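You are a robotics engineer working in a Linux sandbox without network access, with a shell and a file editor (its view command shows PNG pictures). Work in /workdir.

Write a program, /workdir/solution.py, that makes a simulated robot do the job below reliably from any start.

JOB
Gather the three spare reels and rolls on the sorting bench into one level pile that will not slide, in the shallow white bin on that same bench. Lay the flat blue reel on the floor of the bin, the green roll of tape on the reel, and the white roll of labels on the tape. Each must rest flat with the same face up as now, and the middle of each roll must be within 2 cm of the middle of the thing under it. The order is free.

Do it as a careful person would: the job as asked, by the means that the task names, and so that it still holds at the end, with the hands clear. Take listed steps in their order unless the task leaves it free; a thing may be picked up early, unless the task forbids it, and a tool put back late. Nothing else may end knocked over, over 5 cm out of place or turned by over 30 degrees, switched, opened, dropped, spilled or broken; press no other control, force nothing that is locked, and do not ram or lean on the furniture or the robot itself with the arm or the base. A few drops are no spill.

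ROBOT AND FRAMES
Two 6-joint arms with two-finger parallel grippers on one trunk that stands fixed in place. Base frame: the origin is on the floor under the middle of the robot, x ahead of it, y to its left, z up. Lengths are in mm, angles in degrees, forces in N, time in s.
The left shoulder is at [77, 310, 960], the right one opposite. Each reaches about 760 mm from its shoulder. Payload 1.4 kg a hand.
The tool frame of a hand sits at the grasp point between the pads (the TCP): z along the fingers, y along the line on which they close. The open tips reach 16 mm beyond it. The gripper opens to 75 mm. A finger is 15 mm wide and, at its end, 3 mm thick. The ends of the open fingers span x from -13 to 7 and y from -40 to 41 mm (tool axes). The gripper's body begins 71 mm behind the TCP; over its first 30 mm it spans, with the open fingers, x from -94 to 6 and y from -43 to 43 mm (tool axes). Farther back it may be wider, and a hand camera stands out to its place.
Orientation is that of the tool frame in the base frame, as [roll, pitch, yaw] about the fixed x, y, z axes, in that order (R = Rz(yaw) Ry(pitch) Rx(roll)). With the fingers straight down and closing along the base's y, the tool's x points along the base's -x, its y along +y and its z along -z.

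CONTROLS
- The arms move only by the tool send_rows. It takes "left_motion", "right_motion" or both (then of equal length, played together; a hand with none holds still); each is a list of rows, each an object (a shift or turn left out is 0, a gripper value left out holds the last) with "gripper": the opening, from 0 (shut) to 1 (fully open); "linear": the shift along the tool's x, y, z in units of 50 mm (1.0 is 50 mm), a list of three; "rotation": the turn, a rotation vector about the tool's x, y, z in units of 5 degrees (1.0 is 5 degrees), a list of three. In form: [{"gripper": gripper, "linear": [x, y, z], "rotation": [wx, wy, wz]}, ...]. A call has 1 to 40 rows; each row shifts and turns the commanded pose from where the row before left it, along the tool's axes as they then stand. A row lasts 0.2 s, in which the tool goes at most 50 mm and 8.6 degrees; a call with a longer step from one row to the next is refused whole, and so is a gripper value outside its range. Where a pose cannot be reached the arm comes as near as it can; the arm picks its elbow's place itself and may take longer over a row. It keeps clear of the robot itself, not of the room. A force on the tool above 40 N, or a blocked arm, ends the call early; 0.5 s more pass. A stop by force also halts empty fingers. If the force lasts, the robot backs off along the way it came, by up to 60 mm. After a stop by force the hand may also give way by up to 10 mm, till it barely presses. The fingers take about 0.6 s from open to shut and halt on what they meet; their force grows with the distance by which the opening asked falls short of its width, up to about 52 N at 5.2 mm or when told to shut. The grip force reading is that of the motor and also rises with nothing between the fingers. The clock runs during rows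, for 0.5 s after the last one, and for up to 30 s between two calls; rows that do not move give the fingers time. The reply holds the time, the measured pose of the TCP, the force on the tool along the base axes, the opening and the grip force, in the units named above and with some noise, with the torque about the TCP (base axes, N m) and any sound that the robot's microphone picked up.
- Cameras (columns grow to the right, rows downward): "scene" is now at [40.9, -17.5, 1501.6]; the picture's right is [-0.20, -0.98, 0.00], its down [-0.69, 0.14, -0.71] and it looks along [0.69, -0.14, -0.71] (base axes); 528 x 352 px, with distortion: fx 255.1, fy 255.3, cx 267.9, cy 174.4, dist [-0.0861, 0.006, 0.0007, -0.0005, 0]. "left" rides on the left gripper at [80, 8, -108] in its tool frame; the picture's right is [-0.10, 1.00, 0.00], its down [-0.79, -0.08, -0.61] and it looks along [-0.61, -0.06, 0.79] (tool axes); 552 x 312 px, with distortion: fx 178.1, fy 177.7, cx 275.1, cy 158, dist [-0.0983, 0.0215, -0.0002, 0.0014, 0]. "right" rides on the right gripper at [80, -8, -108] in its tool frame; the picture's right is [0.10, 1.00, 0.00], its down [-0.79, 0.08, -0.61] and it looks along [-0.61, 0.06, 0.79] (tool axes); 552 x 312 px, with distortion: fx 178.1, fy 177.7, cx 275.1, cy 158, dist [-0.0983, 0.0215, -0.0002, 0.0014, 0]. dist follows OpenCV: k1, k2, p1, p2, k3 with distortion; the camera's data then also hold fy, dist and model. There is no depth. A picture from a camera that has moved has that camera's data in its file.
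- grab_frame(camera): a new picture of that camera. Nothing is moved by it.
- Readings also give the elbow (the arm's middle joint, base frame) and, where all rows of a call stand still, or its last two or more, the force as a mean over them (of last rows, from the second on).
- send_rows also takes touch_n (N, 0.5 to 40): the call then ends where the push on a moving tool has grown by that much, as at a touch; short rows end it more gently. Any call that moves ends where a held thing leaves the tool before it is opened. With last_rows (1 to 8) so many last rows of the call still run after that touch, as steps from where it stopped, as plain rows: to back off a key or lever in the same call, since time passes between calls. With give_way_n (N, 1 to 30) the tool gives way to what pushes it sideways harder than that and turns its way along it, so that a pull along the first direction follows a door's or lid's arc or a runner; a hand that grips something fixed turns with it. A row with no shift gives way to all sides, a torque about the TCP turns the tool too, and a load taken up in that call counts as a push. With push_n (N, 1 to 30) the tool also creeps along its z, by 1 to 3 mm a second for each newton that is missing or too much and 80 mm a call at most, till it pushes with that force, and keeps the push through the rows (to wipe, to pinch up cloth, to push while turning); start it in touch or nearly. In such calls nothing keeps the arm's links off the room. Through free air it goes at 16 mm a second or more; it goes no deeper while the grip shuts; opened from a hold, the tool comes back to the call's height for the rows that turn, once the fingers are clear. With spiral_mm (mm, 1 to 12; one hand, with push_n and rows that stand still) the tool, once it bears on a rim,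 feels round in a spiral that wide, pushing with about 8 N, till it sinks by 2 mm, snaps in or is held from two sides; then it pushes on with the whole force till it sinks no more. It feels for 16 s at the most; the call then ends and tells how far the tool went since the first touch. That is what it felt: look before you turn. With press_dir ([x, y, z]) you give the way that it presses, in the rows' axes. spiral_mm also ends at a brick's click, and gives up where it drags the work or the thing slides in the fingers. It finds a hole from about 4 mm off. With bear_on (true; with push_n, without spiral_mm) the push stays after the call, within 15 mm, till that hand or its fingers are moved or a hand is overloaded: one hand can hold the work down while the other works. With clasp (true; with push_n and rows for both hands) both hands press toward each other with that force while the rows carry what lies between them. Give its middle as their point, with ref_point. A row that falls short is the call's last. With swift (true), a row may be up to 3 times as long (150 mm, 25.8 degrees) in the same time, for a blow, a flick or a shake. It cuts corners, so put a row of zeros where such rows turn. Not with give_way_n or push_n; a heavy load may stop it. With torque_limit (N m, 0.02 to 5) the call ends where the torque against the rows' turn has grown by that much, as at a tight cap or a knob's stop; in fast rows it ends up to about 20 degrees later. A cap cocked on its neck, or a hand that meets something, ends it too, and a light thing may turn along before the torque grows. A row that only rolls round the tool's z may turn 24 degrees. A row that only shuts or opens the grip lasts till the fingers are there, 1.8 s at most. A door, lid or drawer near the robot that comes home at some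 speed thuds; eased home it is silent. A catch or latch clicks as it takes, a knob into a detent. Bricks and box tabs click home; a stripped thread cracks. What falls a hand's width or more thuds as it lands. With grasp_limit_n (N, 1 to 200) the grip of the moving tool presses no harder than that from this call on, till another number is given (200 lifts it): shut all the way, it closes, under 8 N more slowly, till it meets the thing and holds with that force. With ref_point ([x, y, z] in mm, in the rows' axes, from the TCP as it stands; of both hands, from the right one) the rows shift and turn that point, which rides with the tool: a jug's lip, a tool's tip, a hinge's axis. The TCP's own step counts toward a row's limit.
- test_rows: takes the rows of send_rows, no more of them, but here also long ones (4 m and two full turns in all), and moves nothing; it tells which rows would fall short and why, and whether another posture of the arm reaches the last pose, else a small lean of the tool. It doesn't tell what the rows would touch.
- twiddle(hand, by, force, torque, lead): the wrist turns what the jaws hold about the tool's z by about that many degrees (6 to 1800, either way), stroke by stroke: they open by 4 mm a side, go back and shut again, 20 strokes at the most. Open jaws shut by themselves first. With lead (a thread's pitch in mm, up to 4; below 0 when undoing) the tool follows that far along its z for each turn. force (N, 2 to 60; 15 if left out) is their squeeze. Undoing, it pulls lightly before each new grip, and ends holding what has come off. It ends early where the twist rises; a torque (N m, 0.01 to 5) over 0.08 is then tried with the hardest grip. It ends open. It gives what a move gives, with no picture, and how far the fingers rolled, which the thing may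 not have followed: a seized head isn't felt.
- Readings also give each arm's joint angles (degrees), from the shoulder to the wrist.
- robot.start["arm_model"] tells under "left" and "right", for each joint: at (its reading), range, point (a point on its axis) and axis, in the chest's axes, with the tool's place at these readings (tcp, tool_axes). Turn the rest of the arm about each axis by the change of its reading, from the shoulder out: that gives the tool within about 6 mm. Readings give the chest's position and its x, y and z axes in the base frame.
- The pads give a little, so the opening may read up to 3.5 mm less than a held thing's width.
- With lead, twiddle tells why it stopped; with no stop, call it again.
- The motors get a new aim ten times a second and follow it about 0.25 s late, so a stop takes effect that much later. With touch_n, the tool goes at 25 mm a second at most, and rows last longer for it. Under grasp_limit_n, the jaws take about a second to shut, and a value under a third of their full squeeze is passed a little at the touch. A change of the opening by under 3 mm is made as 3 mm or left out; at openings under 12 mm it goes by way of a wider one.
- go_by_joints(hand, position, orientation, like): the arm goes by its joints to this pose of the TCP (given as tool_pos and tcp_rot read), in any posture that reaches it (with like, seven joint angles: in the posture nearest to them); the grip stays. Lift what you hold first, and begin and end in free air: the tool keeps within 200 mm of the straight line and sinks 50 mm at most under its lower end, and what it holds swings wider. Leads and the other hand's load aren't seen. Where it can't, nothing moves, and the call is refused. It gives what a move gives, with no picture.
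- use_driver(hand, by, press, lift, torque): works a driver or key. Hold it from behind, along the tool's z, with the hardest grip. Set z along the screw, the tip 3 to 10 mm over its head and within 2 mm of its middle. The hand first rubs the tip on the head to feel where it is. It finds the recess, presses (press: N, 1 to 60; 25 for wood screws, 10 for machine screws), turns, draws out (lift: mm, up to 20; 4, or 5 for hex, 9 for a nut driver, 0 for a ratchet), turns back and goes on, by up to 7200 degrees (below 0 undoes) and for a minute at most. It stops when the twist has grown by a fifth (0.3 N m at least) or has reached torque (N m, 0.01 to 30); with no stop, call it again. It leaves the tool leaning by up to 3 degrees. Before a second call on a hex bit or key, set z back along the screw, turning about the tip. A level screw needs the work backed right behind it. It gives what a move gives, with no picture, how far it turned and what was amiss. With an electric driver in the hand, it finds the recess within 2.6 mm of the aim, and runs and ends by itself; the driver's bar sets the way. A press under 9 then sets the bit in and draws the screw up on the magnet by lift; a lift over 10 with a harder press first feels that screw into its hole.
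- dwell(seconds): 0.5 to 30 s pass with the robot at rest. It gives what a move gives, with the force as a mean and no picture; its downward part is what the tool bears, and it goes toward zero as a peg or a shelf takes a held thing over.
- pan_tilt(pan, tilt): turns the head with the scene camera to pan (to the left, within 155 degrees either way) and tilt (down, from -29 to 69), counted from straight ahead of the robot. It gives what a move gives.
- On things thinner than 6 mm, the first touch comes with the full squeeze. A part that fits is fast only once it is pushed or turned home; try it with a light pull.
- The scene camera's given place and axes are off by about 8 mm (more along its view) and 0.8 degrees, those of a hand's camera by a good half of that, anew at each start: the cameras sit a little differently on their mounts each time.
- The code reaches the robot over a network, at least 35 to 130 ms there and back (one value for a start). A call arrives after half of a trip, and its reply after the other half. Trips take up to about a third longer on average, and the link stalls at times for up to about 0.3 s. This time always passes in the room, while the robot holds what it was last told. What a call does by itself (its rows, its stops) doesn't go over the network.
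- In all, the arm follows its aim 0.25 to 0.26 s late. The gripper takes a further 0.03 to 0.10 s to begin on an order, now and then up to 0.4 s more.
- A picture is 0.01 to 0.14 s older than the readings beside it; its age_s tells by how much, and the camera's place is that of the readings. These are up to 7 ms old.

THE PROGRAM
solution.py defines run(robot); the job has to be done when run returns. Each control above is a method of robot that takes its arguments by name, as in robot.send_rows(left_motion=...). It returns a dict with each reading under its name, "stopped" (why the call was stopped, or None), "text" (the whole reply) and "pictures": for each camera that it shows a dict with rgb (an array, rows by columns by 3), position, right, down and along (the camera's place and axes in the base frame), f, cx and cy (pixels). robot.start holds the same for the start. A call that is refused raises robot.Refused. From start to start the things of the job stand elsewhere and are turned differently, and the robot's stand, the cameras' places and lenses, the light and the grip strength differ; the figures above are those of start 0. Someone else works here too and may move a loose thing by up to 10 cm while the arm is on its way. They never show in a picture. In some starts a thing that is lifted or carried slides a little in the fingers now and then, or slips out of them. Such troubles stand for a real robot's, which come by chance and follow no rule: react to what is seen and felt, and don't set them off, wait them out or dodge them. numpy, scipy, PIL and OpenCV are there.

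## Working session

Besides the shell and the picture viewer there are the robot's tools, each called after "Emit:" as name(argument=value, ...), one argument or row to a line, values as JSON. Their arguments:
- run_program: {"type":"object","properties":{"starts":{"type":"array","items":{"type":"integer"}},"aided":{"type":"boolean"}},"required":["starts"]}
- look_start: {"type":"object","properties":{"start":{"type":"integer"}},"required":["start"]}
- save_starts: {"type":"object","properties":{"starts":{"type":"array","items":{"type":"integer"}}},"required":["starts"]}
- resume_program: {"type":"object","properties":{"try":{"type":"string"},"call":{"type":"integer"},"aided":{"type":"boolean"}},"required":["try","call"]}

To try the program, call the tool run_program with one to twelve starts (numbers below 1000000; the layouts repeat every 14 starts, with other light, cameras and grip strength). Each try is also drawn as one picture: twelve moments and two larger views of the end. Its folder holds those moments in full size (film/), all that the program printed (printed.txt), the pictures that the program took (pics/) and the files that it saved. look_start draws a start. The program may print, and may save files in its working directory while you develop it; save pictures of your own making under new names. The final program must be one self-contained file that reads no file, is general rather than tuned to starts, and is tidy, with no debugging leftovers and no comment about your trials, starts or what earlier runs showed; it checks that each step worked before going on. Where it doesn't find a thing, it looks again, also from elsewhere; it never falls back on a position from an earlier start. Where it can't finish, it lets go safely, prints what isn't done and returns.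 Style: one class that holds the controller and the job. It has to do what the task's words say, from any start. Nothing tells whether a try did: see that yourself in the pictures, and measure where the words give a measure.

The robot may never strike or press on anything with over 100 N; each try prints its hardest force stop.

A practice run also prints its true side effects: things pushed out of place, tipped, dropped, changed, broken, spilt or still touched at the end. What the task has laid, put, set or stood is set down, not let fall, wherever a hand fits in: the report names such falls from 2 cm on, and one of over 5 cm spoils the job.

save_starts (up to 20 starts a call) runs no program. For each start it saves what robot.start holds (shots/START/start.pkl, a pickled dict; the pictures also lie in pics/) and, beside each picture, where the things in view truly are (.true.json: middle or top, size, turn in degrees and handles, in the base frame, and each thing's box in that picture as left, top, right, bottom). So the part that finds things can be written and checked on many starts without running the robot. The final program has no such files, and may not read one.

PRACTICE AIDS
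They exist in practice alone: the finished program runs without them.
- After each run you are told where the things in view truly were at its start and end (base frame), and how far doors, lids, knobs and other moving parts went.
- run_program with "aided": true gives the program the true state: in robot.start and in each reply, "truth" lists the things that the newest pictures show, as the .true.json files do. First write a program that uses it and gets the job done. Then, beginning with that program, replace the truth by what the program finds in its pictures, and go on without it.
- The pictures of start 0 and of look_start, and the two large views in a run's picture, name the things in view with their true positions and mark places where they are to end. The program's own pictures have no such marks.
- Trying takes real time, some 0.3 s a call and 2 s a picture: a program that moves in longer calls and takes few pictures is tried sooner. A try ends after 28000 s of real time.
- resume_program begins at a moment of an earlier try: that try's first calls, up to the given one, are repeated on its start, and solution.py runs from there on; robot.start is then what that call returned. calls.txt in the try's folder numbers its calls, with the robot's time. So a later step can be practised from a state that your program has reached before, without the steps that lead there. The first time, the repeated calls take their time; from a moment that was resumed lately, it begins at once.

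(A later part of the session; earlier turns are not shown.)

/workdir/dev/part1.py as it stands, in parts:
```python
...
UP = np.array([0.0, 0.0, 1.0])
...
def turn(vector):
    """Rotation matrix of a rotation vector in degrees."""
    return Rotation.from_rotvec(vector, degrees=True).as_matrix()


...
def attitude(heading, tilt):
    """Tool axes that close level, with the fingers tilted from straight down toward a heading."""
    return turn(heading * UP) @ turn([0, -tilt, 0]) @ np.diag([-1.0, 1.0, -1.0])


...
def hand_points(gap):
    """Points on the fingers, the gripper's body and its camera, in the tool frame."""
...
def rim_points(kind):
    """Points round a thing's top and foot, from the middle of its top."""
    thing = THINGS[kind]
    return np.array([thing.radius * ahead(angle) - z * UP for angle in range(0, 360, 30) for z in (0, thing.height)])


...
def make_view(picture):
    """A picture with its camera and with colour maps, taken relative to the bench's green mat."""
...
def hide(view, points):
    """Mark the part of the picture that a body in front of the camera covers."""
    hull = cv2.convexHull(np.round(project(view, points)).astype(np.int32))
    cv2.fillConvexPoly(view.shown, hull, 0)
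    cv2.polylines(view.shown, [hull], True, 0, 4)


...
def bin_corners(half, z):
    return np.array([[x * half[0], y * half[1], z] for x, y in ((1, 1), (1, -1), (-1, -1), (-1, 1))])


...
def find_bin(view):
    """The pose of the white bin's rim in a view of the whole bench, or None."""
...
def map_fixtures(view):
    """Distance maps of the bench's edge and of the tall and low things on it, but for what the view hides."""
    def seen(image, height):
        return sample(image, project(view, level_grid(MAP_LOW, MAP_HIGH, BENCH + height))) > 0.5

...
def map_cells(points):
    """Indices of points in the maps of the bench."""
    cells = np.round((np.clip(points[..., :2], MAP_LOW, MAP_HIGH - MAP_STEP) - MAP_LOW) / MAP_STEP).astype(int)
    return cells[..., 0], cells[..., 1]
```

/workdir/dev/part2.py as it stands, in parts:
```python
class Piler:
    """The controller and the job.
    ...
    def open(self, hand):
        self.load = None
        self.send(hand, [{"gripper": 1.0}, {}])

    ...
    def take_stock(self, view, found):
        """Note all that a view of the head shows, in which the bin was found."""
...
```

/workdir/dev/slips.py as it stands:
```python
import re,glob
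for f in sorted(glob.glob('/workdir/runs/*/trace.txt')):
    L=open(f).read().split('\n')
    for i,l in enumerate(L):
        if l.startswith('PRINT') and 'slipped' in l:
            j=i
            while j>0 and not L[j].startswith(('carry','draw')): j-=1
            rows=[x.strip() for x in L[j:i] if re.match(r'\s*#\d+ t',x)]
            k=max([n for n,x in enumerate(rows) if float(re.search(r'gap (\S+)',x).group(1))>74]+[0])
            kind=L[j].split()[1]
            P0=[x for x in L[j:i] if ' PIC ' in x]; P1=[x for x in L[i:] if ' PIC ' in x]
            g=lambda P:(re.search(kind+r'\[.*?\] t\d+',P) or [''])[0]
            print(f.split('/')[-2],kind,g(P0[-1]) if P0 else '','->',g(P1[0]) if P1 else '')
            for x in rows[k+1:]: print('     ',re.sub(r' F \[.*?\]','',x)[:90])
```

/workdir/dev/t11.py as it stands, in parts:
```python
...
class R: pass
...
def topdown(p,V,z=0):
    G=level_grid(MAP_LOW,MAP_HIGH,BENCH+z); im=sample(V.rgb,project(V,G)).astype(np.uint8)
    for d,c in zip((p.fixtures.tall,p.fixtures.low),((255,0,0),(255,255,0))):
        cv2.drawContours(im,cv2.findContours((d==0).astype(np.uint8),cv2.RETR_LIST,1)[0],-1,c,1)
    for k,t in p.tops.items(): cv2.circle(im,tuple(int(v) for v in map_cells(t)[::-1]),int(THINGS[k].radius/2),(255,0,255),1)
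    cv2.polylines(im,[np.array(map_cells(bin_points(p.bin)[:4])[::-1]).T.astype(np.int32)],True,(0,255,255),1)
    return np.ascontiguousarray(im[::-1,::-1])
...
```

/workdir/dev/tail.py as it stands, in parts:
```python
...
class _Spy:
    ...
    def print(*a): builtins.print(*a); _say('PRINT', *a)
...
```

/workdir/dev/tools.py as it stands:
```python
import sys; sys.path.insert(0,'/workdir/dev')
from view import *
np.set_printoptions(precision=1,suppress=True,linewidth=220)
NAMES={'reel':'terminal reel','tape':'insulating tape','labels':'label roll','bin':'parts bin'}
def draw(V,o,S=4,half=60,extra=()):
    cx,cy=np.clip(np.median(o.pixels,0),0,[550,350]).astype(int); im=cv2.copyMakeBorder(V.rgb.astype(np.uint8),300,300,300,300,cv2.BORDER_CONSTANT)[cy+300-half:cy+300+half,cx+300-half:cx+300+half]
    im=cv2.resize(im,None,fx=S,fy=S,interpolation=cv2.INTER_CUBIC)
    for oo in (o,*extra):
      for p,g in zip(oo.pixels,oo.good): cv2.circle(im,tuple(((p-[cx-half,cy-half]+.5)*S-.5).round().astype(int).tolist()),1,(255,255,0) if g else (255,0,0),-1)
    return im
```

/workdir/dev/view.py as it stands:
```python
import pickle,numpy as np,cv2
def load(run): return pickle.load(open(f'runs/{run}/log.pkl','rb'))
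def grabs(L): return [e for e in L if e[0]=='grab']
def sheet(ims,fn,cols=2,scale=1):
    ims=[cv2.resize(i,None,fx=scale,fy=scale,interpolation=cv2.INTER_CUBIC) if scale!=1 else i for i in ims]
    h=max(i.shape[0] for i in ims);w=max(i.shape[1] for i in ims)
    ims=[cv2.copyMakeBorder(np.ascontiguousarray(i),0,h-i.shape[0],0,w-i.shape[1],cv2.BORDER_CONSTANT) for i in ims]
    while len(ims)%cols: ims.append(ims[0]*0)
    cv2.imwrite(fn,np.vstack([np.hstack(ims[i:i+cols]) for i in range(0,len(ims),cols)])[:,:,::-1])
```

```bash
cd /workdir; python3 dev/brief.py '015*' | cut -c1-500; n=$(grep -n "PRINT Trouble: the right arm" runs/015_start6/trace.txt | cut -d: -f1); sed -n "$((n-62)),$((n+40))p" runs/015_start6/trace.txt | cut -c1-200; python3 dev/slips.py | tail -9
```

```text
0 Rl30 c20 n23 | Rr40 c12 n8 | !blue reel slipped out of fingers. | Rr40 c8 n1 | !blue reel is not where it was. | Rr40 c12 n27 [-9 +1 h+1] a2/2 | Tr40 c8 n23 [-1 -1 h-1] a2/2 | Lr45 c9 n9 | !green tape is not where it was. | Lr45 c9 n26 [+3 +2 h+1] a2/2
5 Rl25 c3 n21 [-4 -1 h-0] a2/2 | Tl25 c3 n22 [+4 -1 h+2] a2/2 | Lr15 c1 n7 | !white label roll slipped out of fi | Lr15 c1 n17 [+2 +1 h+8] a2/2
6 Rl30 c5 n1 | !blue reel is not where it was. | Rl30 c5 n28 [-6 -2 h-1] a2/2 | Tl30 c4 n20 [+2 -2 h+4] a2/2 | Lr35 c25 n5 | !right arm was stopped: stopped in  | Lr20 c31 n33 | !white bin has moved. | Lr20 c13 n21 [-3 +1 h+2] a2/2
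      => (view, [508.2 -40.5 862.7])
    align_to_bin left view
      fit bin q0.98 [511.8 -38.1 869.6] moved [-1.1  0.4 -0.2] n [0.5 0.2] doubt [0.3 0.2 0.4 0.3]
      fit bin q0.98 [511.8 -38.1 869.6] moved [-1.1  0.4 -0.2] n [0.5 0.2] doubt [0.3 0.2 0.4 0.3]
      => True
    => [512.2 -46.3 863.1]
search labels
  park right
  travel left [ 490.  300. 1010.] R(h-0 t15.0 r0.0)
    rise left 966.8
    #91 t116.0 l 12 rows -> [ 479.7  298.4 1005.9] F [ 3.1  0.7 -0.1] gap 74.9 0.2 
  #92 PIC 27 left reel[506. -40. 835.] t0 tape[506. -43. 855.] t0 labels[ 501. -193.  842.] t0 bin[512. -42. 845.] t0
  fit 74.9 q0.94 [-0.8 -2.2 -0.5] moved [-0.8 -0.2  3.5] n [-0. -0.] doubt [0.2 0.1 0.6 0. ]
  park right
  travel left [ 449.7  118.3 1010. ] R(h-25 t15.0 r0.0)
    rise left 1005.9
    #93 t118.4 l 7 rows -> [ 441.4  125.9 1013.4] F [ 5.3 -2.1  1.5] gap 74.9 0.1 
  #94 PIC 28 left reel[506. -40. 835.] t0 tape[506. -43. 855.] t0 labels[ 501. -193.  842.] t0 bin[512. -42. 845.] t0
  fit 74.9 q0.96 [-0.7 -1.8 -0.8] moved [-0.7  0.2 -0.8] n [-0. -0.] doubt [0.2 0.1 0.7 0. ]
  fit labels q0.42 [492.5 -35.9 923.4] moved [-6.8 11.  13.7] n [-1.1  2.5] doubt [1.9 3.  2.9 2.9]
  fit labels q0.74 [ 494.7 -189.8  864.3] moved [ 0.2 -0.3 -0.2] n [ 2.2 -0.6] doubt [2.  5.1 3.2 1.5]
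  fit labels q0.44 [ 471.7 -150.6  867.8] moved [-0.3  0.8  0.6] n [-2.5 -0.5] doubt [1.9 4.8 3.4 2. ]
  FOUND labels [ 494.7 -189.8  865. ]
approach labels
  plan labels
    => {cost=25.2 hand=right tilt=35 take=29.2 short=0 put=29.3 top=[512.2 -46.3 909. ] last=True}
  park left
    rise left 1010.0
    #95 t123.6 l 19 rows -> [ 154.3  555.9 1040.2] F [2.1 2.3 0.7] gap 74.9 0.0 
  look_from_above right labels [ 494.7 -189.8  865. ] 29.2 35
    travel right [ 458.1 -210.2  961.1] R(h29 t35.0 r0.0)
      rise right 1039.0
      #96 t128.3 r 20 rows -> [ 460.1 -210.2  969.4] F [-1.1  0.1  2.5] gap 74.9 0.0 
    #97 PIC 29 right reel[506. -40. 835.] t0 tape[506. -43. 855.] t0 labels[ 501. -193.  842.] t0 bin[512. -42. 845.] t0
    fit 74.9 q0.60 [3.6 1.6 2. ] moved [-0.4 -0.4 -2. ] n [0. 0.] doubt [0.4 0.1 0.7 0. ]
    sight right view labels [ 494.7 -189.8  865. ] 45.0
      near labels q0.83 [ 500.9 -187.4  869.9] n [-0.3 -1.7] doubt [0.7 0.5 0.7 0.9]
      => [ 500.4 -190.4  869. ]
    => (view, [ 500.4 -190.4  869. ])
  plan labels
    => {cost=25.4 hand=right tilt=35 take=29.0 short=0 put=28.9 top=[512.2 -46.3 909. ] last=True}
  => ({cost=25.4 hand=right tilt=35 take=29.0 short=0 put=28.9 top=[512.2 -46.3 909. ] last=True}, [ 500.4 -190.4  869. ])
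carry labels {cost=25.4 hand=right tilt=35 take=29.0 short=0 put=28.9 top=[512.2 -46.3 909. ] last=True} [ 500.4 -190.4  869. ]
  pick labels {cost=25.4 hand=right tilt=35 take=29.0 short=0 put=28.9 top=[512.2 -46.3 909. ] last=True} [ 500.4 -190.4  869. ]
    travel right [ 487.3 -197.6  910.1] R(h29 t35.0 r0.0)
      rise right 969.4
      #98 t130.3 r 4 rows -> [ 501.4 -190.9  929.5] F [0.1 1.3 6.1] gap 74.9 0.0 
    #99 PIC 30 right reel[506. -40. 835.] t0 tape[506. -43. 855.] t0 labels[ 501. -193.  842.] t0 bin[512. -42. 845.] t0
    sight right view labels [ 500.4 -190.4  869. ] 25.0
      near labels q0.84 [ 499.8 -194.4  868.9] n [-0.1  0.4] doubt [0.4 0.3 0.3 0.6]
      => [ 499.7 -193.9  868.9]
    settle right [ 486.7 -201.1  890. ] R(h29 t35.0 r0.0) (6, 2.5, 8)
      #100 t131.9 r 4 rows -> [ 503.4 -192.   926.2] F [-4.3  3.6 16.4] gap 74.5 0.1 
      #101 t133.3 r 4 rows -> [ 503.1 -193.2  919.7] F [-9.2  4.8 23.9] gap 74.5 0.1 
      #102 t134.8 r 4 rows -> [ 500.4 -194.6  915.1] F [-12.9   5.7  29.1] gap 74.1 0.1 
      #103 t136.1 r 3 rows -> [ 508.4 -189.8  928.2] F [-3.2  0.7  3.4] gap 74.9 0.1 stopped in row 3 (right hand): the arm was blocked (hand on something outside); the commanded pose is now the measu
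head pan, tilt: [-19.9, 56.0]
stops so far: 1
stopped in row 3 (right hand): the arm was blocked (hand on something outside); the commanded pose is now the measured one
      !! RuntimeError('the right arm was stopped: stopped in row 3 (right hand): the arm was blocked (hand on something outside); the commanded pose is now the measured one')
    !! RuntimeError('the right arm was stopped: stopped in row 3 (right hand): the arm was blocked (hand on something outside); the commanded pose is now the measured one')
  !! RuntimeError('the right arm was stopped: stopped in row 3 (right hand): the arm was blocked (hand on something outside); the commanded pose is now the measured one')
PRINT Trouble: the right arm was stopped: stopped in row 3 (right hand): the arm was blocked (hand on something outside); the commanded pose is now the measured one.
recover
  park left
  park right
    rise right 1010.0
      #104 t137.9 r 6 rows -> [ 503.8 -193.7  987.7] F [ 0.   0.2 -2.1] gap 74.9 0.1 
      #105 t139.2 r 3 rows -> [ 505.9 -191.6 1010.2] F [-2.5 -0.8 -4.1] gap 74.9 0.1 
    #106 t143.8 r 20 rows -> [ 157.5 -555.3 1036.6] F [ 1.3 -0.6 -0.6] gap 74.9 0.0 
survey
  #108 PIC 31 scene reel[506. -40. 835.] t0 tape[506. -43. 855.] t0 labels[ 501. -193.  842.] t0 bin[512. -42. 845.] t0
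  fit bin q0.99 [515.8 -40.6 866.2] moved [ 1.8  1.4 -3.8] n [ 0. -0.] doubt [1.3 0.4 1.6 0.3]
  fit tape q0.47 [507.4 -41.2 864. ] moved [ 0.  0. -0.] n [-0.1  0. ] doubt [1.1 0.6 1.  0.5]
  #110 PIC 32 scene reel[506. -40. 835.] t0 tape[506. -43. 855.] t0 labels[ 501. -193.  842.] t0 bin[512. -42. 845.] t0
  fit bin q1.00 [514.5 -37.7 866.4] moved [ 0.5  0.3 -3.6] n [ 0.  -0.1] doubt [1.2 0.4 1.6 0.3]
  fit tape q0.63 [505.7 -38.3 864. ] moved [ 0.1 -0.1  0. ] n [-0.2  0. ] doubt [1.  0.6 1.  0.5]
  #112 PIC 33 scene reel[506. -40. 835.] t0 tape[506. -43. 855.] t0 labels[ 501. -193.  842.] t0 bin[512. -42. 845.] t0
  fit bin q1.00 [516.  -43.9 865.8] moved [ 2.  -1.9 -4.2] n [ 0.1 -0. ] doubt [1.3 0.4 1.6 0.3]
  fit tape q0.54 [507.3 -44.6 863.9] moved [ 0.  0. -0.] n [-0.  -0.1] doubt [1.1 0.6 1.  0.5]
search labels
  park right
  travel left [ 490.  300. 1010.] R(h-0 t15.0 r0.0)
    rise left 1039.8
    #113 t153.4 l 16 rows -> [ 481.4  301.  1013.4] F [-7.5  0.  -3.5] gap 74.9 0.1 
  #114 PIC 34 left reel[506. -40. 835.] t0 tape[506. -43. 855.] t0 labels[ 501. -193.  842.] t0 bin[512. -42. 845.] t0
  fit 74.9 q0.98 [-0.7 -2.2 -0.8] moved [-0.7 -0.2  3.2] n [-0. -0.] doubt [0.2 0.1 0.6 0. ]
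  park right
  travel left [ 449.7  118.3 1010. ] R(h-25 t15.0 r0.0)
    rise left 1013.4
    #115 t155.8 l 7 rows -> [ 441.5  122.7 1007.8] F [-1.9  1.8 -0.3] gap 74.9 0.1 
  #116 PIC 35 left reel[506. -40. 835.] t0 tape[506. -43. 855.] t0 labels[ 501. -193.  842.] t0 bin[512. -42. 845.] t0
  fit 74.9 q0.95 [-0.7 -2.  -0.5] moved [-0.7 -0.  -0.5] n [-0. -0.] doubt [0.2 0.1 0.7 0. ]
  fit labels q0.79 [ 494.2 -187.2  865.5] moved [-0.1  0.5  0.3] n [ 2.3 -1. ] doubt [1.7 4.3 2.7 1.4]
  fit labels q0.44 [ 474.2 -147.2  869.7] moved [-0.4  1.   0.8] n [ 0.1 -0.9] doubt [1.7 4.3 3.  1.9]
  FOUND labels [ 494.2 -187.2  865. ]
approach labels
  plan labels
    => {cost=28.8 hand=right tilt=20 take=-90.7 short=0 put=28.9 top=[512.5 -46.3 909. ] last=True}
  park left
    rise left 1010.0
    #117 t161.1 l 19 rows -> [ 156.4  551.6 1045.6] F [2.2 1.7 2.1] gap 74.9 0.1 
  look_from_above right labels [ 499.8 -187.8  869. ] -90.7 20
014_start2 labels labels[ 634. -278.  842.] t0 -> labels[ 624. -276.  842.] t0
      #289 t432.9 r 2 rows -> [ 631.9 -276.8  861.3] gap 58.1 24.8
      #290 t435.4 r 5 rows -> [ 610.  -279.   926.3] gap 18.4 0.0 stopped in row 5 (right hand):
015_start0 reel reel[458. 133. 831.] t0 -> reel[459. 140. 831.] t0
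      #55 t73.2 r 2 rows -> [461.5 127.1 836.7] gap 67.9 25.3
      #56 t75.3 r 5 rows -> [459.2 124.7 891.9] gap 45.0 0.1 stopped in row 5 (right hand): the 
015_start5 labels labels[ 357. -270.  842.] t0 -> labels[ 356. -270.  842.] t0
      #87 t106.8 r 2 rows -> [ 357.2 -269.6  858.4] gap 58.9 22.3
      #88 t108.8 r 4 rows -> [ 356.4 -270.   910.9] gap 39.0 0.1 stopped in row 4 (right hand): 
```

```bash
cd /workdir; cat dev/joints.py; python3 dev/joints.py 015_start6 93 106; ls runs/015_start6/film runs/015_start6/pics | head -40
```

```text
from tools import *; from sol import *
import sys
L=load(sys.argv[1]); a,b=int(sys.argv[2]),int(sys.argv[3]); n=0
for e in L:
    if e[0] in('fit','near'): continue
    n+=1
    if a<=n<=b and e[0]=='send_rows':
        h='left' if 'left_motion' in e[1] else 'right'; r=e[2]; R=Rotation.from_euler('xyz',r[h+'_tcp_rot'],degrees=True).as_matrix(); P=np.array(r[h+'_tool_pos'])
        print(n,P,'tilt %.1f span %.0f'%(np.degrees(np.arccos(-R[2,2])),stretch(h,P,R)),np.array(r[h+'_joint angles'])[[0,1,3,4,5,6]],'cmd',R@np.sum([x.get('linear',[0,0,0]) for x in e[1][h+'_motion']],0)*50)
93 [ 441.4  125.9 1013.4] tilt 15.0 span 482 [24.4 31.5 55.7 77.8 89.7 -0.1] cmd [ -81.6 -162.7    3.4]
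95 [ 154.3  555.9 1040.2] tilt 20.2 span 384 [-70.2  -7.5  97.7  69.6  89.3   0. ] cmd [-587.4   26.9   15.6]
96 [ 460.1 -210.2  969.4] tilt 35.4 span 372 [ 10.    8.7 101.7  35.5  79.5 -15.5] cmd [-56.3 504.8 -57.8]
98 [ 501.4 -190.9  929.5] tilt 40.8 span 365 [ 10.6  16.4 103.9  20.6  77.3 -15.1] cmd [ 31.7  14.9 -56.2]
100 [ 503.4 -192.   926.2] tilt 42.4 span 357 [ 10.7  15.8 106.4  16.9  77.9 -15.4] cmd [-12.1 -10.1 -40.4]
101 [ 503.1 -193.2  919.7] tilt 42.1 span 354 [ 10.7  16.2 107.2  15.8  78.2 -15.5] cmd [-15.3  -9.1 -36.8]
102 [ 500.4 -194.6  915.1] tilt 41.1 span 353 [ 10.7  16.5 107.4  16.3  78.5 -15.6] cmd [-15.7  -8.  -30. ]
103 [ 508.4 -189.8  928.2] tilt 44.3 span 354 [ 11.   15.5 107.3  14.2  77.9 -16. ] cmd [-11.5  -6.4 -26.2]
104 [ 503.8 -193.7  987.7] tilt 40.2 span 400 [ 10.7  14.8  92.3  34.2  78.1 -15.9] cmd [ 6.   1.2 81.6]
105 [ 505.9 -191.6 1010.2] tilt 43.6 span 401 [ 10.9  12.3  91.9  33.5  78.3 -15.8] cmd [ 3.6  3.8 22.5]
106 [ 157.5 -555.3 1036.6] tilt 21.4 span 378 [-70.8  -8.4  99.5  67.7  87.3   0.1] cmd [-553.1   93.7   69.9]
runs/015_start6/film:
00_0s.png
01_17s.png
02_33s.png
03_49s.png
04_71s.png
05_94s.png
06_130s.png
07_149s.png
08_190s.png
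09_241s.png
10_265s.png
11_302s.png

runs/015_start6/pics:
000_left.json
000_left.png
000_right.json
000_right.png
000_scene.json
000_scene.png
005_scene.json
005_scene.png
007_scene.json
007_scene.png
009_scene.json
009_scene.png
012_left.json
012_left.png
014_left.json
014_left.png
021_scene.json
021_scene.png
023_scene.json
023_scene.png
025_scene.json
025_scene.png
028_left.json
028_left.png
030_left.json
```

View /workdir/runs/015_start6/film.png

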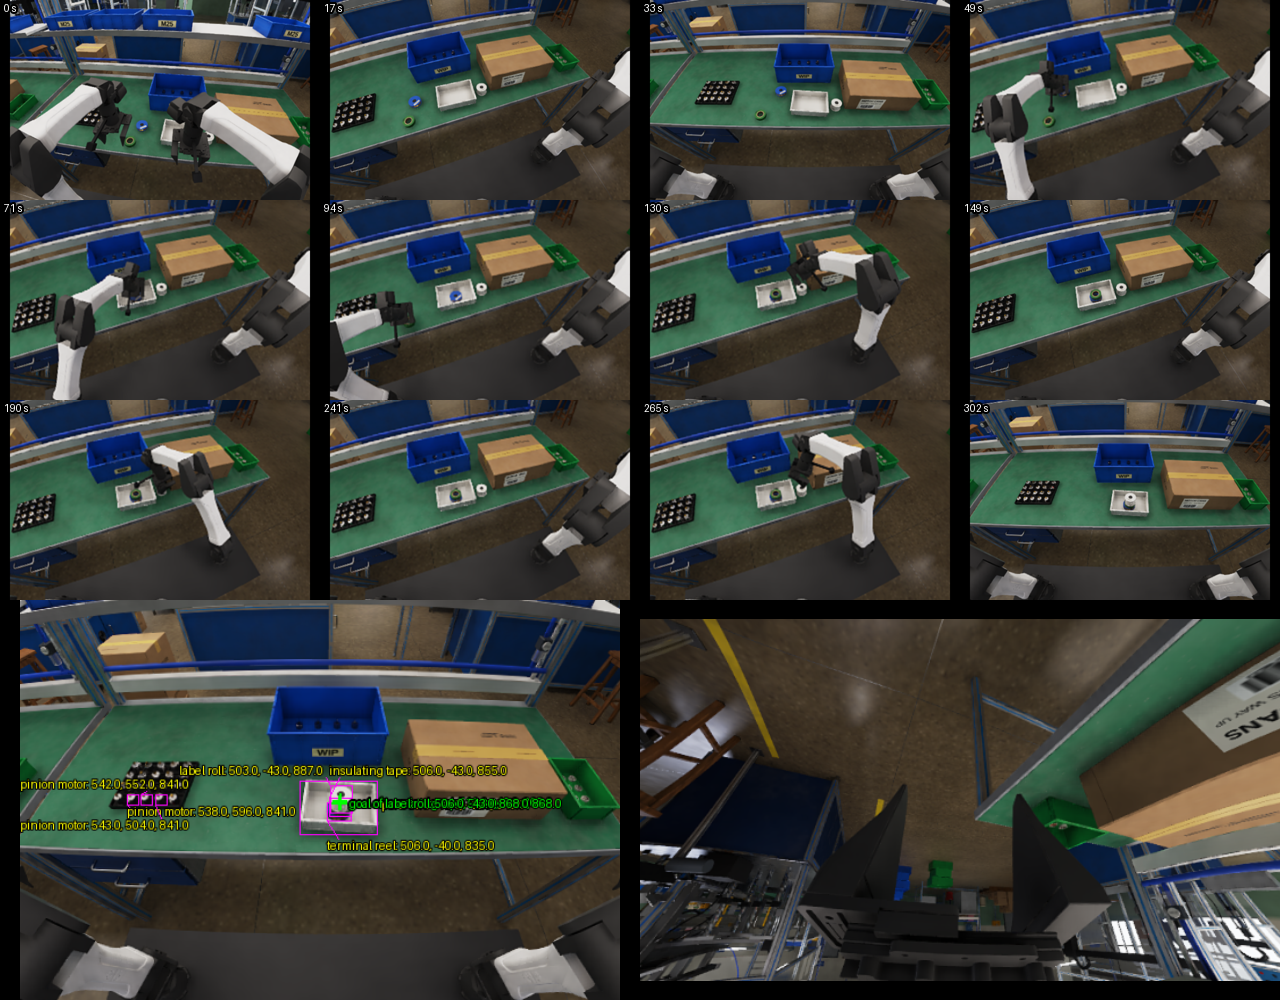

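```bash
cd /workdir; cat dev/t11.py; cat dev/tools.py | head -40; python3 - <<'EOF'
import sys; sys.path.insert(0,'dev')
from tools import *
L=load('015_start6')
for e in L[::-1]:
    if e[0]=='grab':
        for k,v in e[4].items():
            if 'carton' in k or 'tote' in k or 'WIP' in k or 'crate' in k: print(v)
        print(list(e[4])); break
EOF
```

```text
from tools import *; from sol import *
import sys,time
class R: pass
def surveyed(run,i=0):
    L=load(run); g=[e for e in grabs(L) if e[1]=='scene'][i]; r=R(); r.start=g[3]; p=Piler(r); p.park=lambda h:None; V=make_view(g[2]['pictures']['scene']); 
    p.take_stock(V,find_bin(V)); return p,V
def topdown(p,V,z=0):
    G=level_grid(MAP_LOW,MAP_HIGH,BENCH+z); im=sample(V.rgb,project(V,G)).astype(np.uint8)
    for d,c in zip((p.fixtures.tall,p.fixtures.low),((255,0,0),(255,255,0))):
        cv2.drawContours(im,cv2.findContours((d==0).astype(np.uint8),cv2.RETR_LIST,1)[0],-1,c,1)
    for k,t in p.tops.items(): cv2.circle(im,tuple(int(v) for v in map_cells(t)[::-1]),int(THINGS[k].radius/2),(255,0,255),1)
    cv2.polylines(im,[np.array(map_cells(bin_points(p.bin)[:4])[::-1]).T.astype(np.int32)],True,(0,255,255),1)
    return np.ascontiguousarray(im[::-1,::-1])
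if __name__=='__main__':
    T=[]
    for run in sys.argv[1:]:
        p,V=surveyed(run); T.append(topdown(p,V)[40:340,100:650])
    sheet(T,'/tmp/h.png',2,1.7)
import sys; sys.path.insert(0,'/workdir/dev')
from view import *
np.set_printoptions(precision=1,suppress=True,linewidth=220)
NAMES={'reel':'terminal reel','tape':'insulating tape','labels':'label roll','bin':'parts bin'}
def draw(V,o,S=4,half=60,extra=()):
    cx,cy=np.clip(np.median(o.pixels,0),0,[550,350]).astype(int); im=cv2.copyMakeBorder(V.rgb.astype(np.uint8),300,300,300,300,cv2.BORDER_CONSTANT)[cy+300-half:cy+300+half,cx+300-half:cx+300+half]
    im=cv2.resize(im,None,fx=S,fy=S,interpolation=cv2.INTER_CUBIC)
    for oo in (o,*extra):
      for p,g in zip(oo.pixels,oo.good): cv2.circle(im,tuple(((p-[cx-half,cy-half]+.5)*S-.5).round().astype(int).tolist()),1,(255,255,0) if g else (255,0,0),-1)
    return im
{'name': 'tote box', 'centre': [830.0, -9.0, 890.0], 'size': [360.0, 260.0, 140.0], 'yaw': -90.0, 'tilt': 0, 'foot_top_z': [820.0, 960.0]}
{'name': 'sealed motor can carton', 'centre': [634.0, -467.0, 885.0], 'size': [400.0, 300.0, 130.0], 'yaw': -91.0, 'tilt': 0, 'foot_top_z': [820.0, 950.0]}
['terminal reel', 'parts bin', 'insulating tape', 'label roll', 'pinion motor', 'tote box', 'parts tray', 'small gearbox', 'sealed motor can carton']
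```

```bash
cd /workdir; cat > dev/t22.py <<'EOF'
from t11 import *
run='015_start6'; L=load(run); G=[e for e in grabs(L) if e[1]=='scene']; T=[]
for g in G:
    if g[5] not in (24,25,26,22,23,20,21,19,18,17,16,15,14,13,12,11,10,9,8,7,6,5,4): continue
    last=g
print([g[5] for g in G])
r=R(); r.start=last[3]; p=Piler(r); V=make_view(last[2]['pictures']['scene']); p.take_stock(V,find_bin(V))
def shot():
    im=topdown(p,V)[::-1,::-1].copy()
    t=last[4]['sealed motor can carton']; c=np.array(t['centre'])+bin_corners(np.array(t['size'])/2,0)@turn(t['yaw']*UP).T
    cv2.polylines(im,[np.array(map_cells(c)[::-1]).T.astype(np.int32)],True,(255,255,255),1)
    axes=attitude(29,35); P=np.array([501.4,-190.9,929.5])+hand_points(75)@axes.T
    for q in P: cv2.circle(im,tuple(int(v) for v in map_cells(q)[::-1]),1,(0,0,255) if q[2]>965 else (0,255,0),-1)
    return np.ascontiguousarray(im[::-1,::-1])[100:340,300:650]
T.append(shot())
hide(V,np.array([494.7,-189.8,865])+rim_points('labels')*[1.9,1.9,1]); p.fixtures=map_fixtures(V); T.append(shot())
sheet(T,'/tmp/h.png',2,2.2)
EOF
cd dev && python3 t22.py
```

```text
Traceback (most recent call last):
  File "/workdir/dev/t22.py", line 2, in <module>
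    run='015_start6'; L=load(run); G=[e for e in grabs(L) if e[1]=='scene']; T=[]
                        ~~~~^^^^^
  File "/workdir/dev/view.py", line 2, in load
    def load(run): return pickle.load(open(f'runs/{run}/log.pkl','rb'))
                                      ~~~~^^^^^^^^^^^^^^^^^^^^^^^^^^^^
FileNotFoundError: [Errno 2] No such file or directory: 'runs/015_start6/log.pkl'
```

View /tmp/h.png

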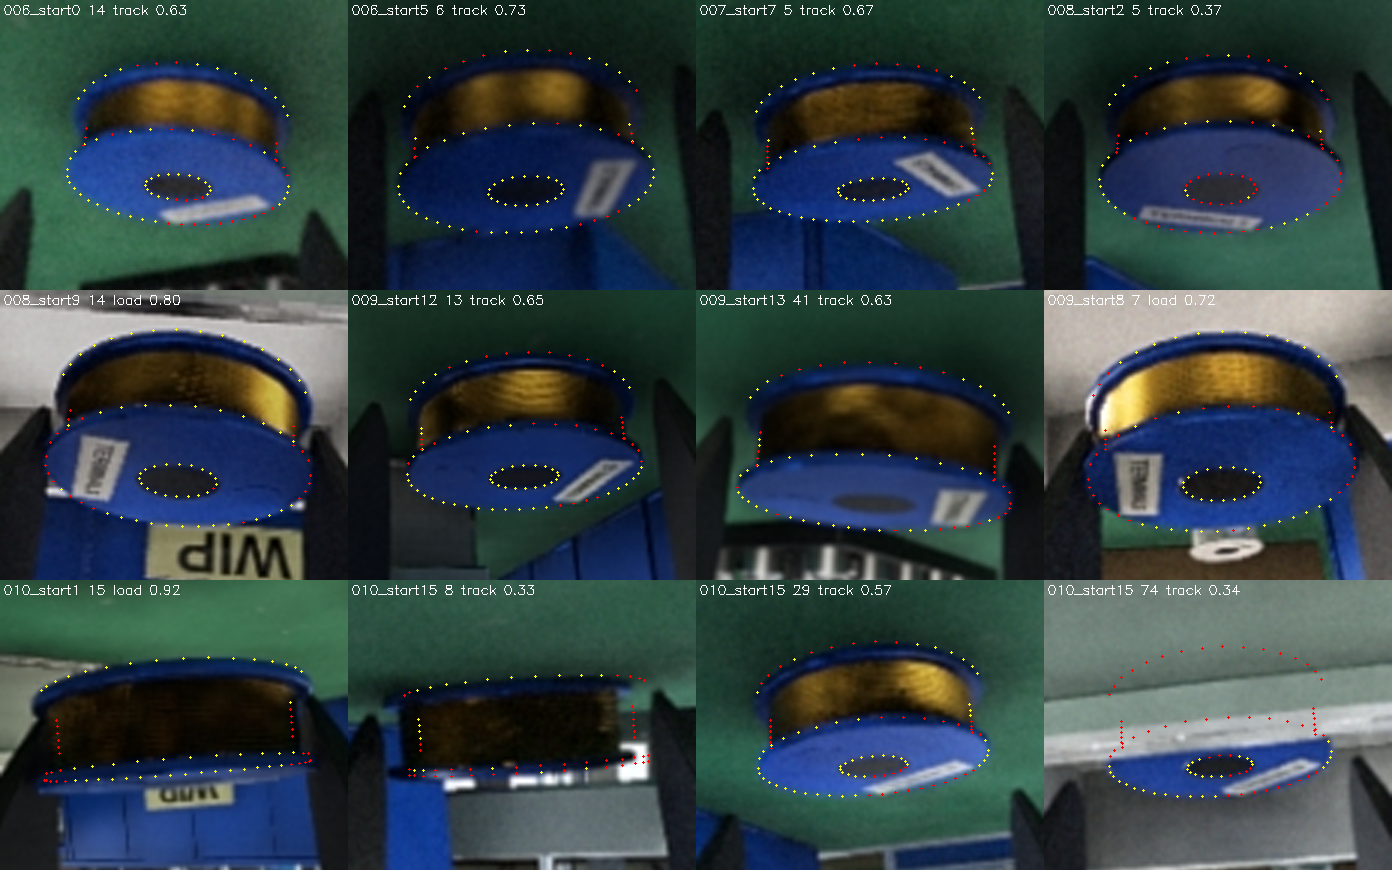

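```bash
cd /workdir; python3 dev/t22.py
```

```text
[1, 2, 3, 6, 7, 8, 31, 32, 33, 46, 47, 48, 58]Traceback (most recent call last):
  File "/workdir/dev/t22.py", line 15, in <module>
    T.append(shot())
             ~~~~^^
  File "/workdir/dev/t22.py", line 10, in shot
    t=last[4]['sealed motor can carton']; c=np.array(t['centre'])+bin_corners(np.array(t['size'])/2,0)@turn(t['yaw']*UP).T
      ~~~~~~~^^^^^^^^^^^^^^^^^^^^^^^^^^^
KeyError: 'sealed motor can carton'
```

View /tmp/h.png

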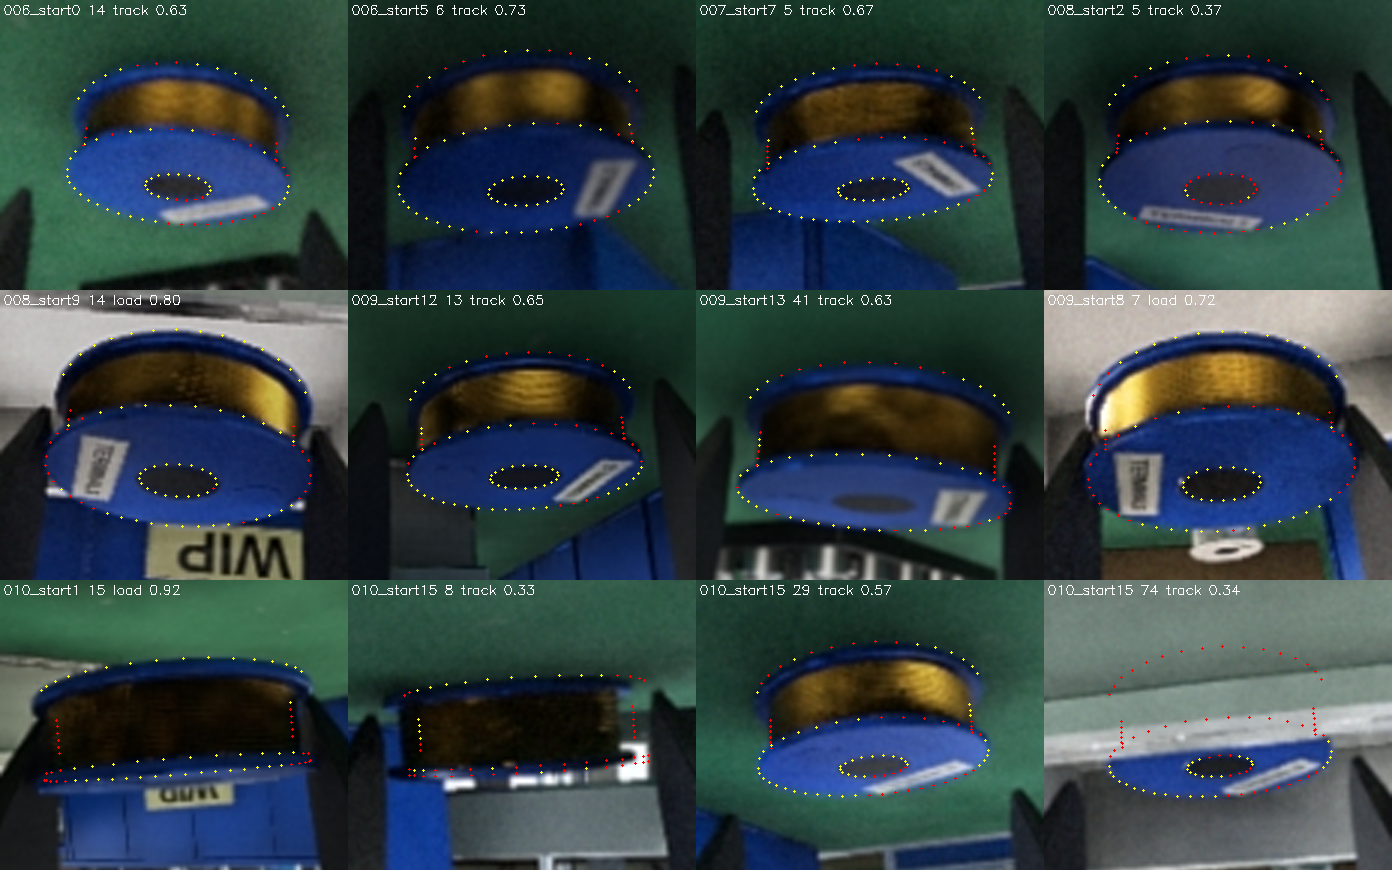

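```bash
cd /workdir; sed -i "s/t=last\[4\]\['sealed/t=G[-1][4]['sealed/" dev/t22.py; python3 dev/t22.py && echo ok
```

```text
[1, 2, 3, 6, 7, 8, 31, 32, 33, 46, 47, 48, 58]
ok
```

View /tmp/h.png

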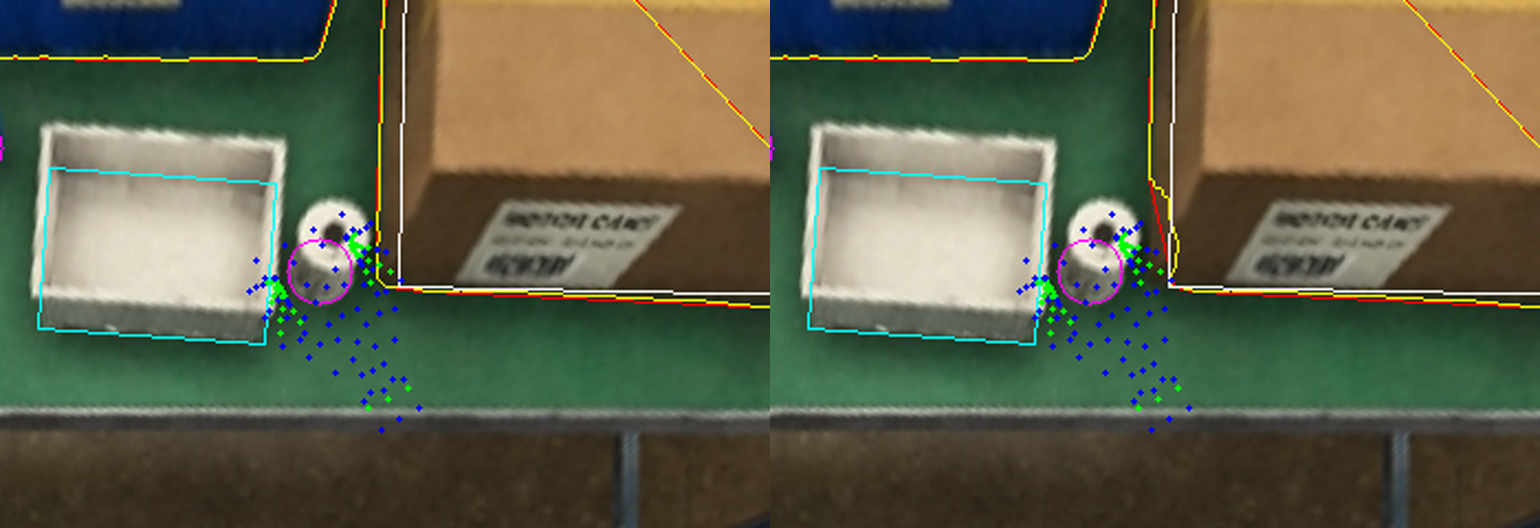

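```bash
cd /workdir; python3 - <<'EOF'
import re,glob,numpy as np
R=[]
for f in sorted(glob.glob('runs/01[0-5]*/trace.txt')):
    ctx={}
    for l in open(f):
        d=(len(l)-len(l.lstrip()))//2; w=l.split()
        if not w: continue
        m=re.match(r'\s*#(\d+) t.*F \[(.*?)\]',l)
        if m: R.append((f.split('/')[1],m.group(1),ctx.get(d-1),np.array(m.group(2).split(),float)))
        elif w[0].isalpha() or '_' in w[0]: ctx[d]=w[0]
for c in sorted({r[2] for r in R},key=str):
    F=np.array([r[3] for r in R if r[2]==c]); print(c,len(F),'Fz pct',np.percentile(F[:,2],[0,50,99,100]).round(1),'Fxy',np.percentile(np.hypot(F[:,0],F[:,1]),[50,99,100]).round(1))
for r in R:
    if r[3][2]>10 or np.hypot(*r[3][:2])>17: print(r)
EOF
cat > dev/moved.py <<'EOF'
"""how far anything but the three things has moved in aided runs"""
from tools import *
import glob,sys
for f in sorted(sum((glob.glob(f'runs/{g}/log.pkl') for g in sys.argv[1:]),[])):
    L=load(f.split('/')[1]); seen={}
    for e in L:
        if e[0]=='grab':
            for t in e[2].get('truth',[]):
                if t['name'] in ('parts bin','tote box','parts tray','sealed motor can carton'): seen.setdefault(t['name'],[]).append(t['centre'])
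    m={k:round(float(np.linalg.norm(np.array(v[-1])-v[0]))) for k,v in seen.items()}
    if any(m.values()): print(f.split('/')[1],{k:v for k,v in m.items() if v})
EOF
python3 dev/moved.py '01*'
```

```text
draw 6 Fz pct [-1.2 -0.4  0.7  0.7] Fxy [5.3 7.  7. ]
lower 469 Fz pct [-2.4  1.3  5.6  6.8] Fxy [ 1.2  9.1 12.8]
park 196 Fz pct [-3.8  1.8  4.1  4.9] Fxy [2.8 5.2 5.6]
pick 106 Fz pct [-1.1  0.3  2.4  2.6] Fxy [ 3.1  9.4 11.3]
recover 7 Fz pct [-1.7 -0.2  1.   1. ] Fxy [1.  3.9 4. ]
rise 584 Fz pct [-5.  -2.   2.8  5. ] Fxy [ 1.9 12.1 15.8]
set_down 193 Fz pct [-4.   0.2  4.1  4.6] Fxy [ 2.2  8.8 14.3]
settle 829 Fz pct [-5.4  0.7  4.6 29.1] Fxy [ 2.8 14.  17.1]
travel 538 Fz pct [-5.6 -0.3  3.1  6.1] Fxy [ 3.9  9.4 12.2]
('012_start43', '16', 'settle', array([16.9, -2.9, -1.5]))
('015_start6', '100', 'settle', array([-4.3,  3.6, 16.4]))
('015_start6', '101', 'settle', array([-9.2,  4.8, 23.9]))
('015_start6', '102', 'settle', array([-12.9,   5.7,  29.1]))
010_start15 {'parts bin': 73}
013_start25 {'parts bin': 1}
014_start2 {'tote box': 8}
015_start6 {'sealed motor can carton': 17}
```

```bash
cd /workdir; python3 - <<'EOF'
import sys; sys.path.insert(0,'dev')
from tools import *
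L=load('014_start2'); prev=None; n=0
for e in L:
    if e[0] in('fit','near'): continue
    n+=1
    if e[0]=='grab':
        for t in e[2].get('truth',[]):
            if t['name']=='tote box': print(n,e[5],t['centre'],t['size'],t['yaw'])
EOF
grep -n "^carry\|^PRINT\|^search\|^approach" runs/014_start2/trace.txt | cut -c1-150 | head -20
```

```text
59 17 [821.0, -100.0, 890.0] [360.0, 260.0, 140.0] -90.0
72 18 [821.0, -100.0, 890.0] [360.0, 260.0, 140.0] -90.0
83 22 [821.0, -100.0, 890.0] [360.0, 260.0, 140.0] -90.0
85 23 [821.0, -100.0, 890.0] [360.0, 260.0, 140.0] -90.0
136 37 [821.0, -100.0, 890.0] [360.0, 260.0, 140.0] -90.0
149 38 [821.0, -100.0, 890.0] [360.0, 260.0, 140.0] -90.0
156 40 [821.0, -100.0, 890.0] [360.0, 260.0, 140.0] -90.0
179 49 [821.0, -100.0, 890.0] [360.0, 260.0, 140.0] -90.0
197 56 [821.0, -100.0, 890.0] [360.0, 260.0, 140.0] -90.0
199 57 [821.0, -100.0, 890.0] [360.0, 260.0, 140.0] -90.0
201 58 [821.0, -100.0, 890.0] [360.0, 260.0, 140.0] -90.0
205 59 [821.0, -100.0, 890.0] [360.0, 260.0, 140.0] -90.0
207 60 [821.0, -100.0, 890.0] [360.0, 260.0, 140.0] -90.0
209 61 [821.0, -100.0, 890.0] [360.0, 260.0, 140.0] -90.0
212 62 [823.0, -101.0, 890.0] [360.0, 260.0, 140.0] -89.0
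217 63 [823.0, -101.0, 890.0] [360.0, 260.0, 140.0] -89.0
241 68 [825.0, -100.0, 890.0] [360.0, 260.0, 140.0] -89.0
259 75 [825.0, -100.0, 890.0] [360.0, 260.0, 140.0] -89.0
261 76 [825.0, -100.0, 890.0] [360.0, 260.0, 140.0] -89.0
263 77 [825.0, -100.0, 890.0] [360.0, 260.0, 140.0] -89.0
269 78 [826.0, -99.0, 890.0] [360.0, 260.0, 140.0] -88.0
273 79 [826.0, -100.0, 890.0] [360.0, 260.0, 140.0] -88.0
279 80 [829.0, -100.0, 890.0] [360.0, 260.0, 140.0] -88.0
285 81 [829.0, -100.0, 890.0] [360.0, 260.0, 140.0] -88.0
288 82 [829.0, -100.0, 890.0] [360.0, 260.0, 140.0] -88.0
305 87 [829.0, -100.0, 890.0] [360.0, 260.0, 140.0] -88.0
307 88 [829.0, -100.0, 890.0] [360.0, 260.0, 140.0] -88.0
309 89 [829.0, -100.0, 890.0] [360.0, 260.0, 140.0] -88.0
311 90 [829.0, -100.0, 890.0] [360.0, 260.0, 140.0] -88.0
313 91 [829.0, -100.0, 890.0] [360.0, 260.0, 140.0] -88.0
318 92 [829.0, -100.0, 890.0] [360.0, 260.0, 140.0] -88.0
333 93 [829.0, -100.0, 890.0] [360.0, 260.0, 140.0] -88.0
19:approach reel
36:carry reel {cost=9.8 hand=left tilt=20 take=-12.5 short=0 put=-30.2 top=[440.  80. 842.] last=False} [593.5 181.4 841.6]
112:approach reel
132:carry reel {cost=3.2 hand=right tilt=20 take=46.6 short=0 put=51.6 top=[ 541.8 -119.9  845. ] last=True} [427.7  88.4 842.1]
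211:search tape
249:approach tape
268:carry tape {cost=20.9 hand=left tilt=15 take=-2.3 short=0 put=-35.4 top=[440.  40. 839.] last=False} [366.  204.7 837.8]
335:approach tape
355:carry tape {cost=2.3 hand=right tilt=20 take=57.6 short=0 put=35.2 top=[ 543.  -120.8  864. ] last=True} [428.6  39.2 839.6]
444:search labels
457:approach labels
476:PRINT Trouble: the white label roll cannot be brought to its place.
494:search labels
504:approach labels
508:PRINT Trouble: the white label roll cannot be brought to its place.
524:search labels
534:approach labels
553:PRINT Trouble: the white label roll cannot be brought to its place.
571:search labels
595:approach labels
```

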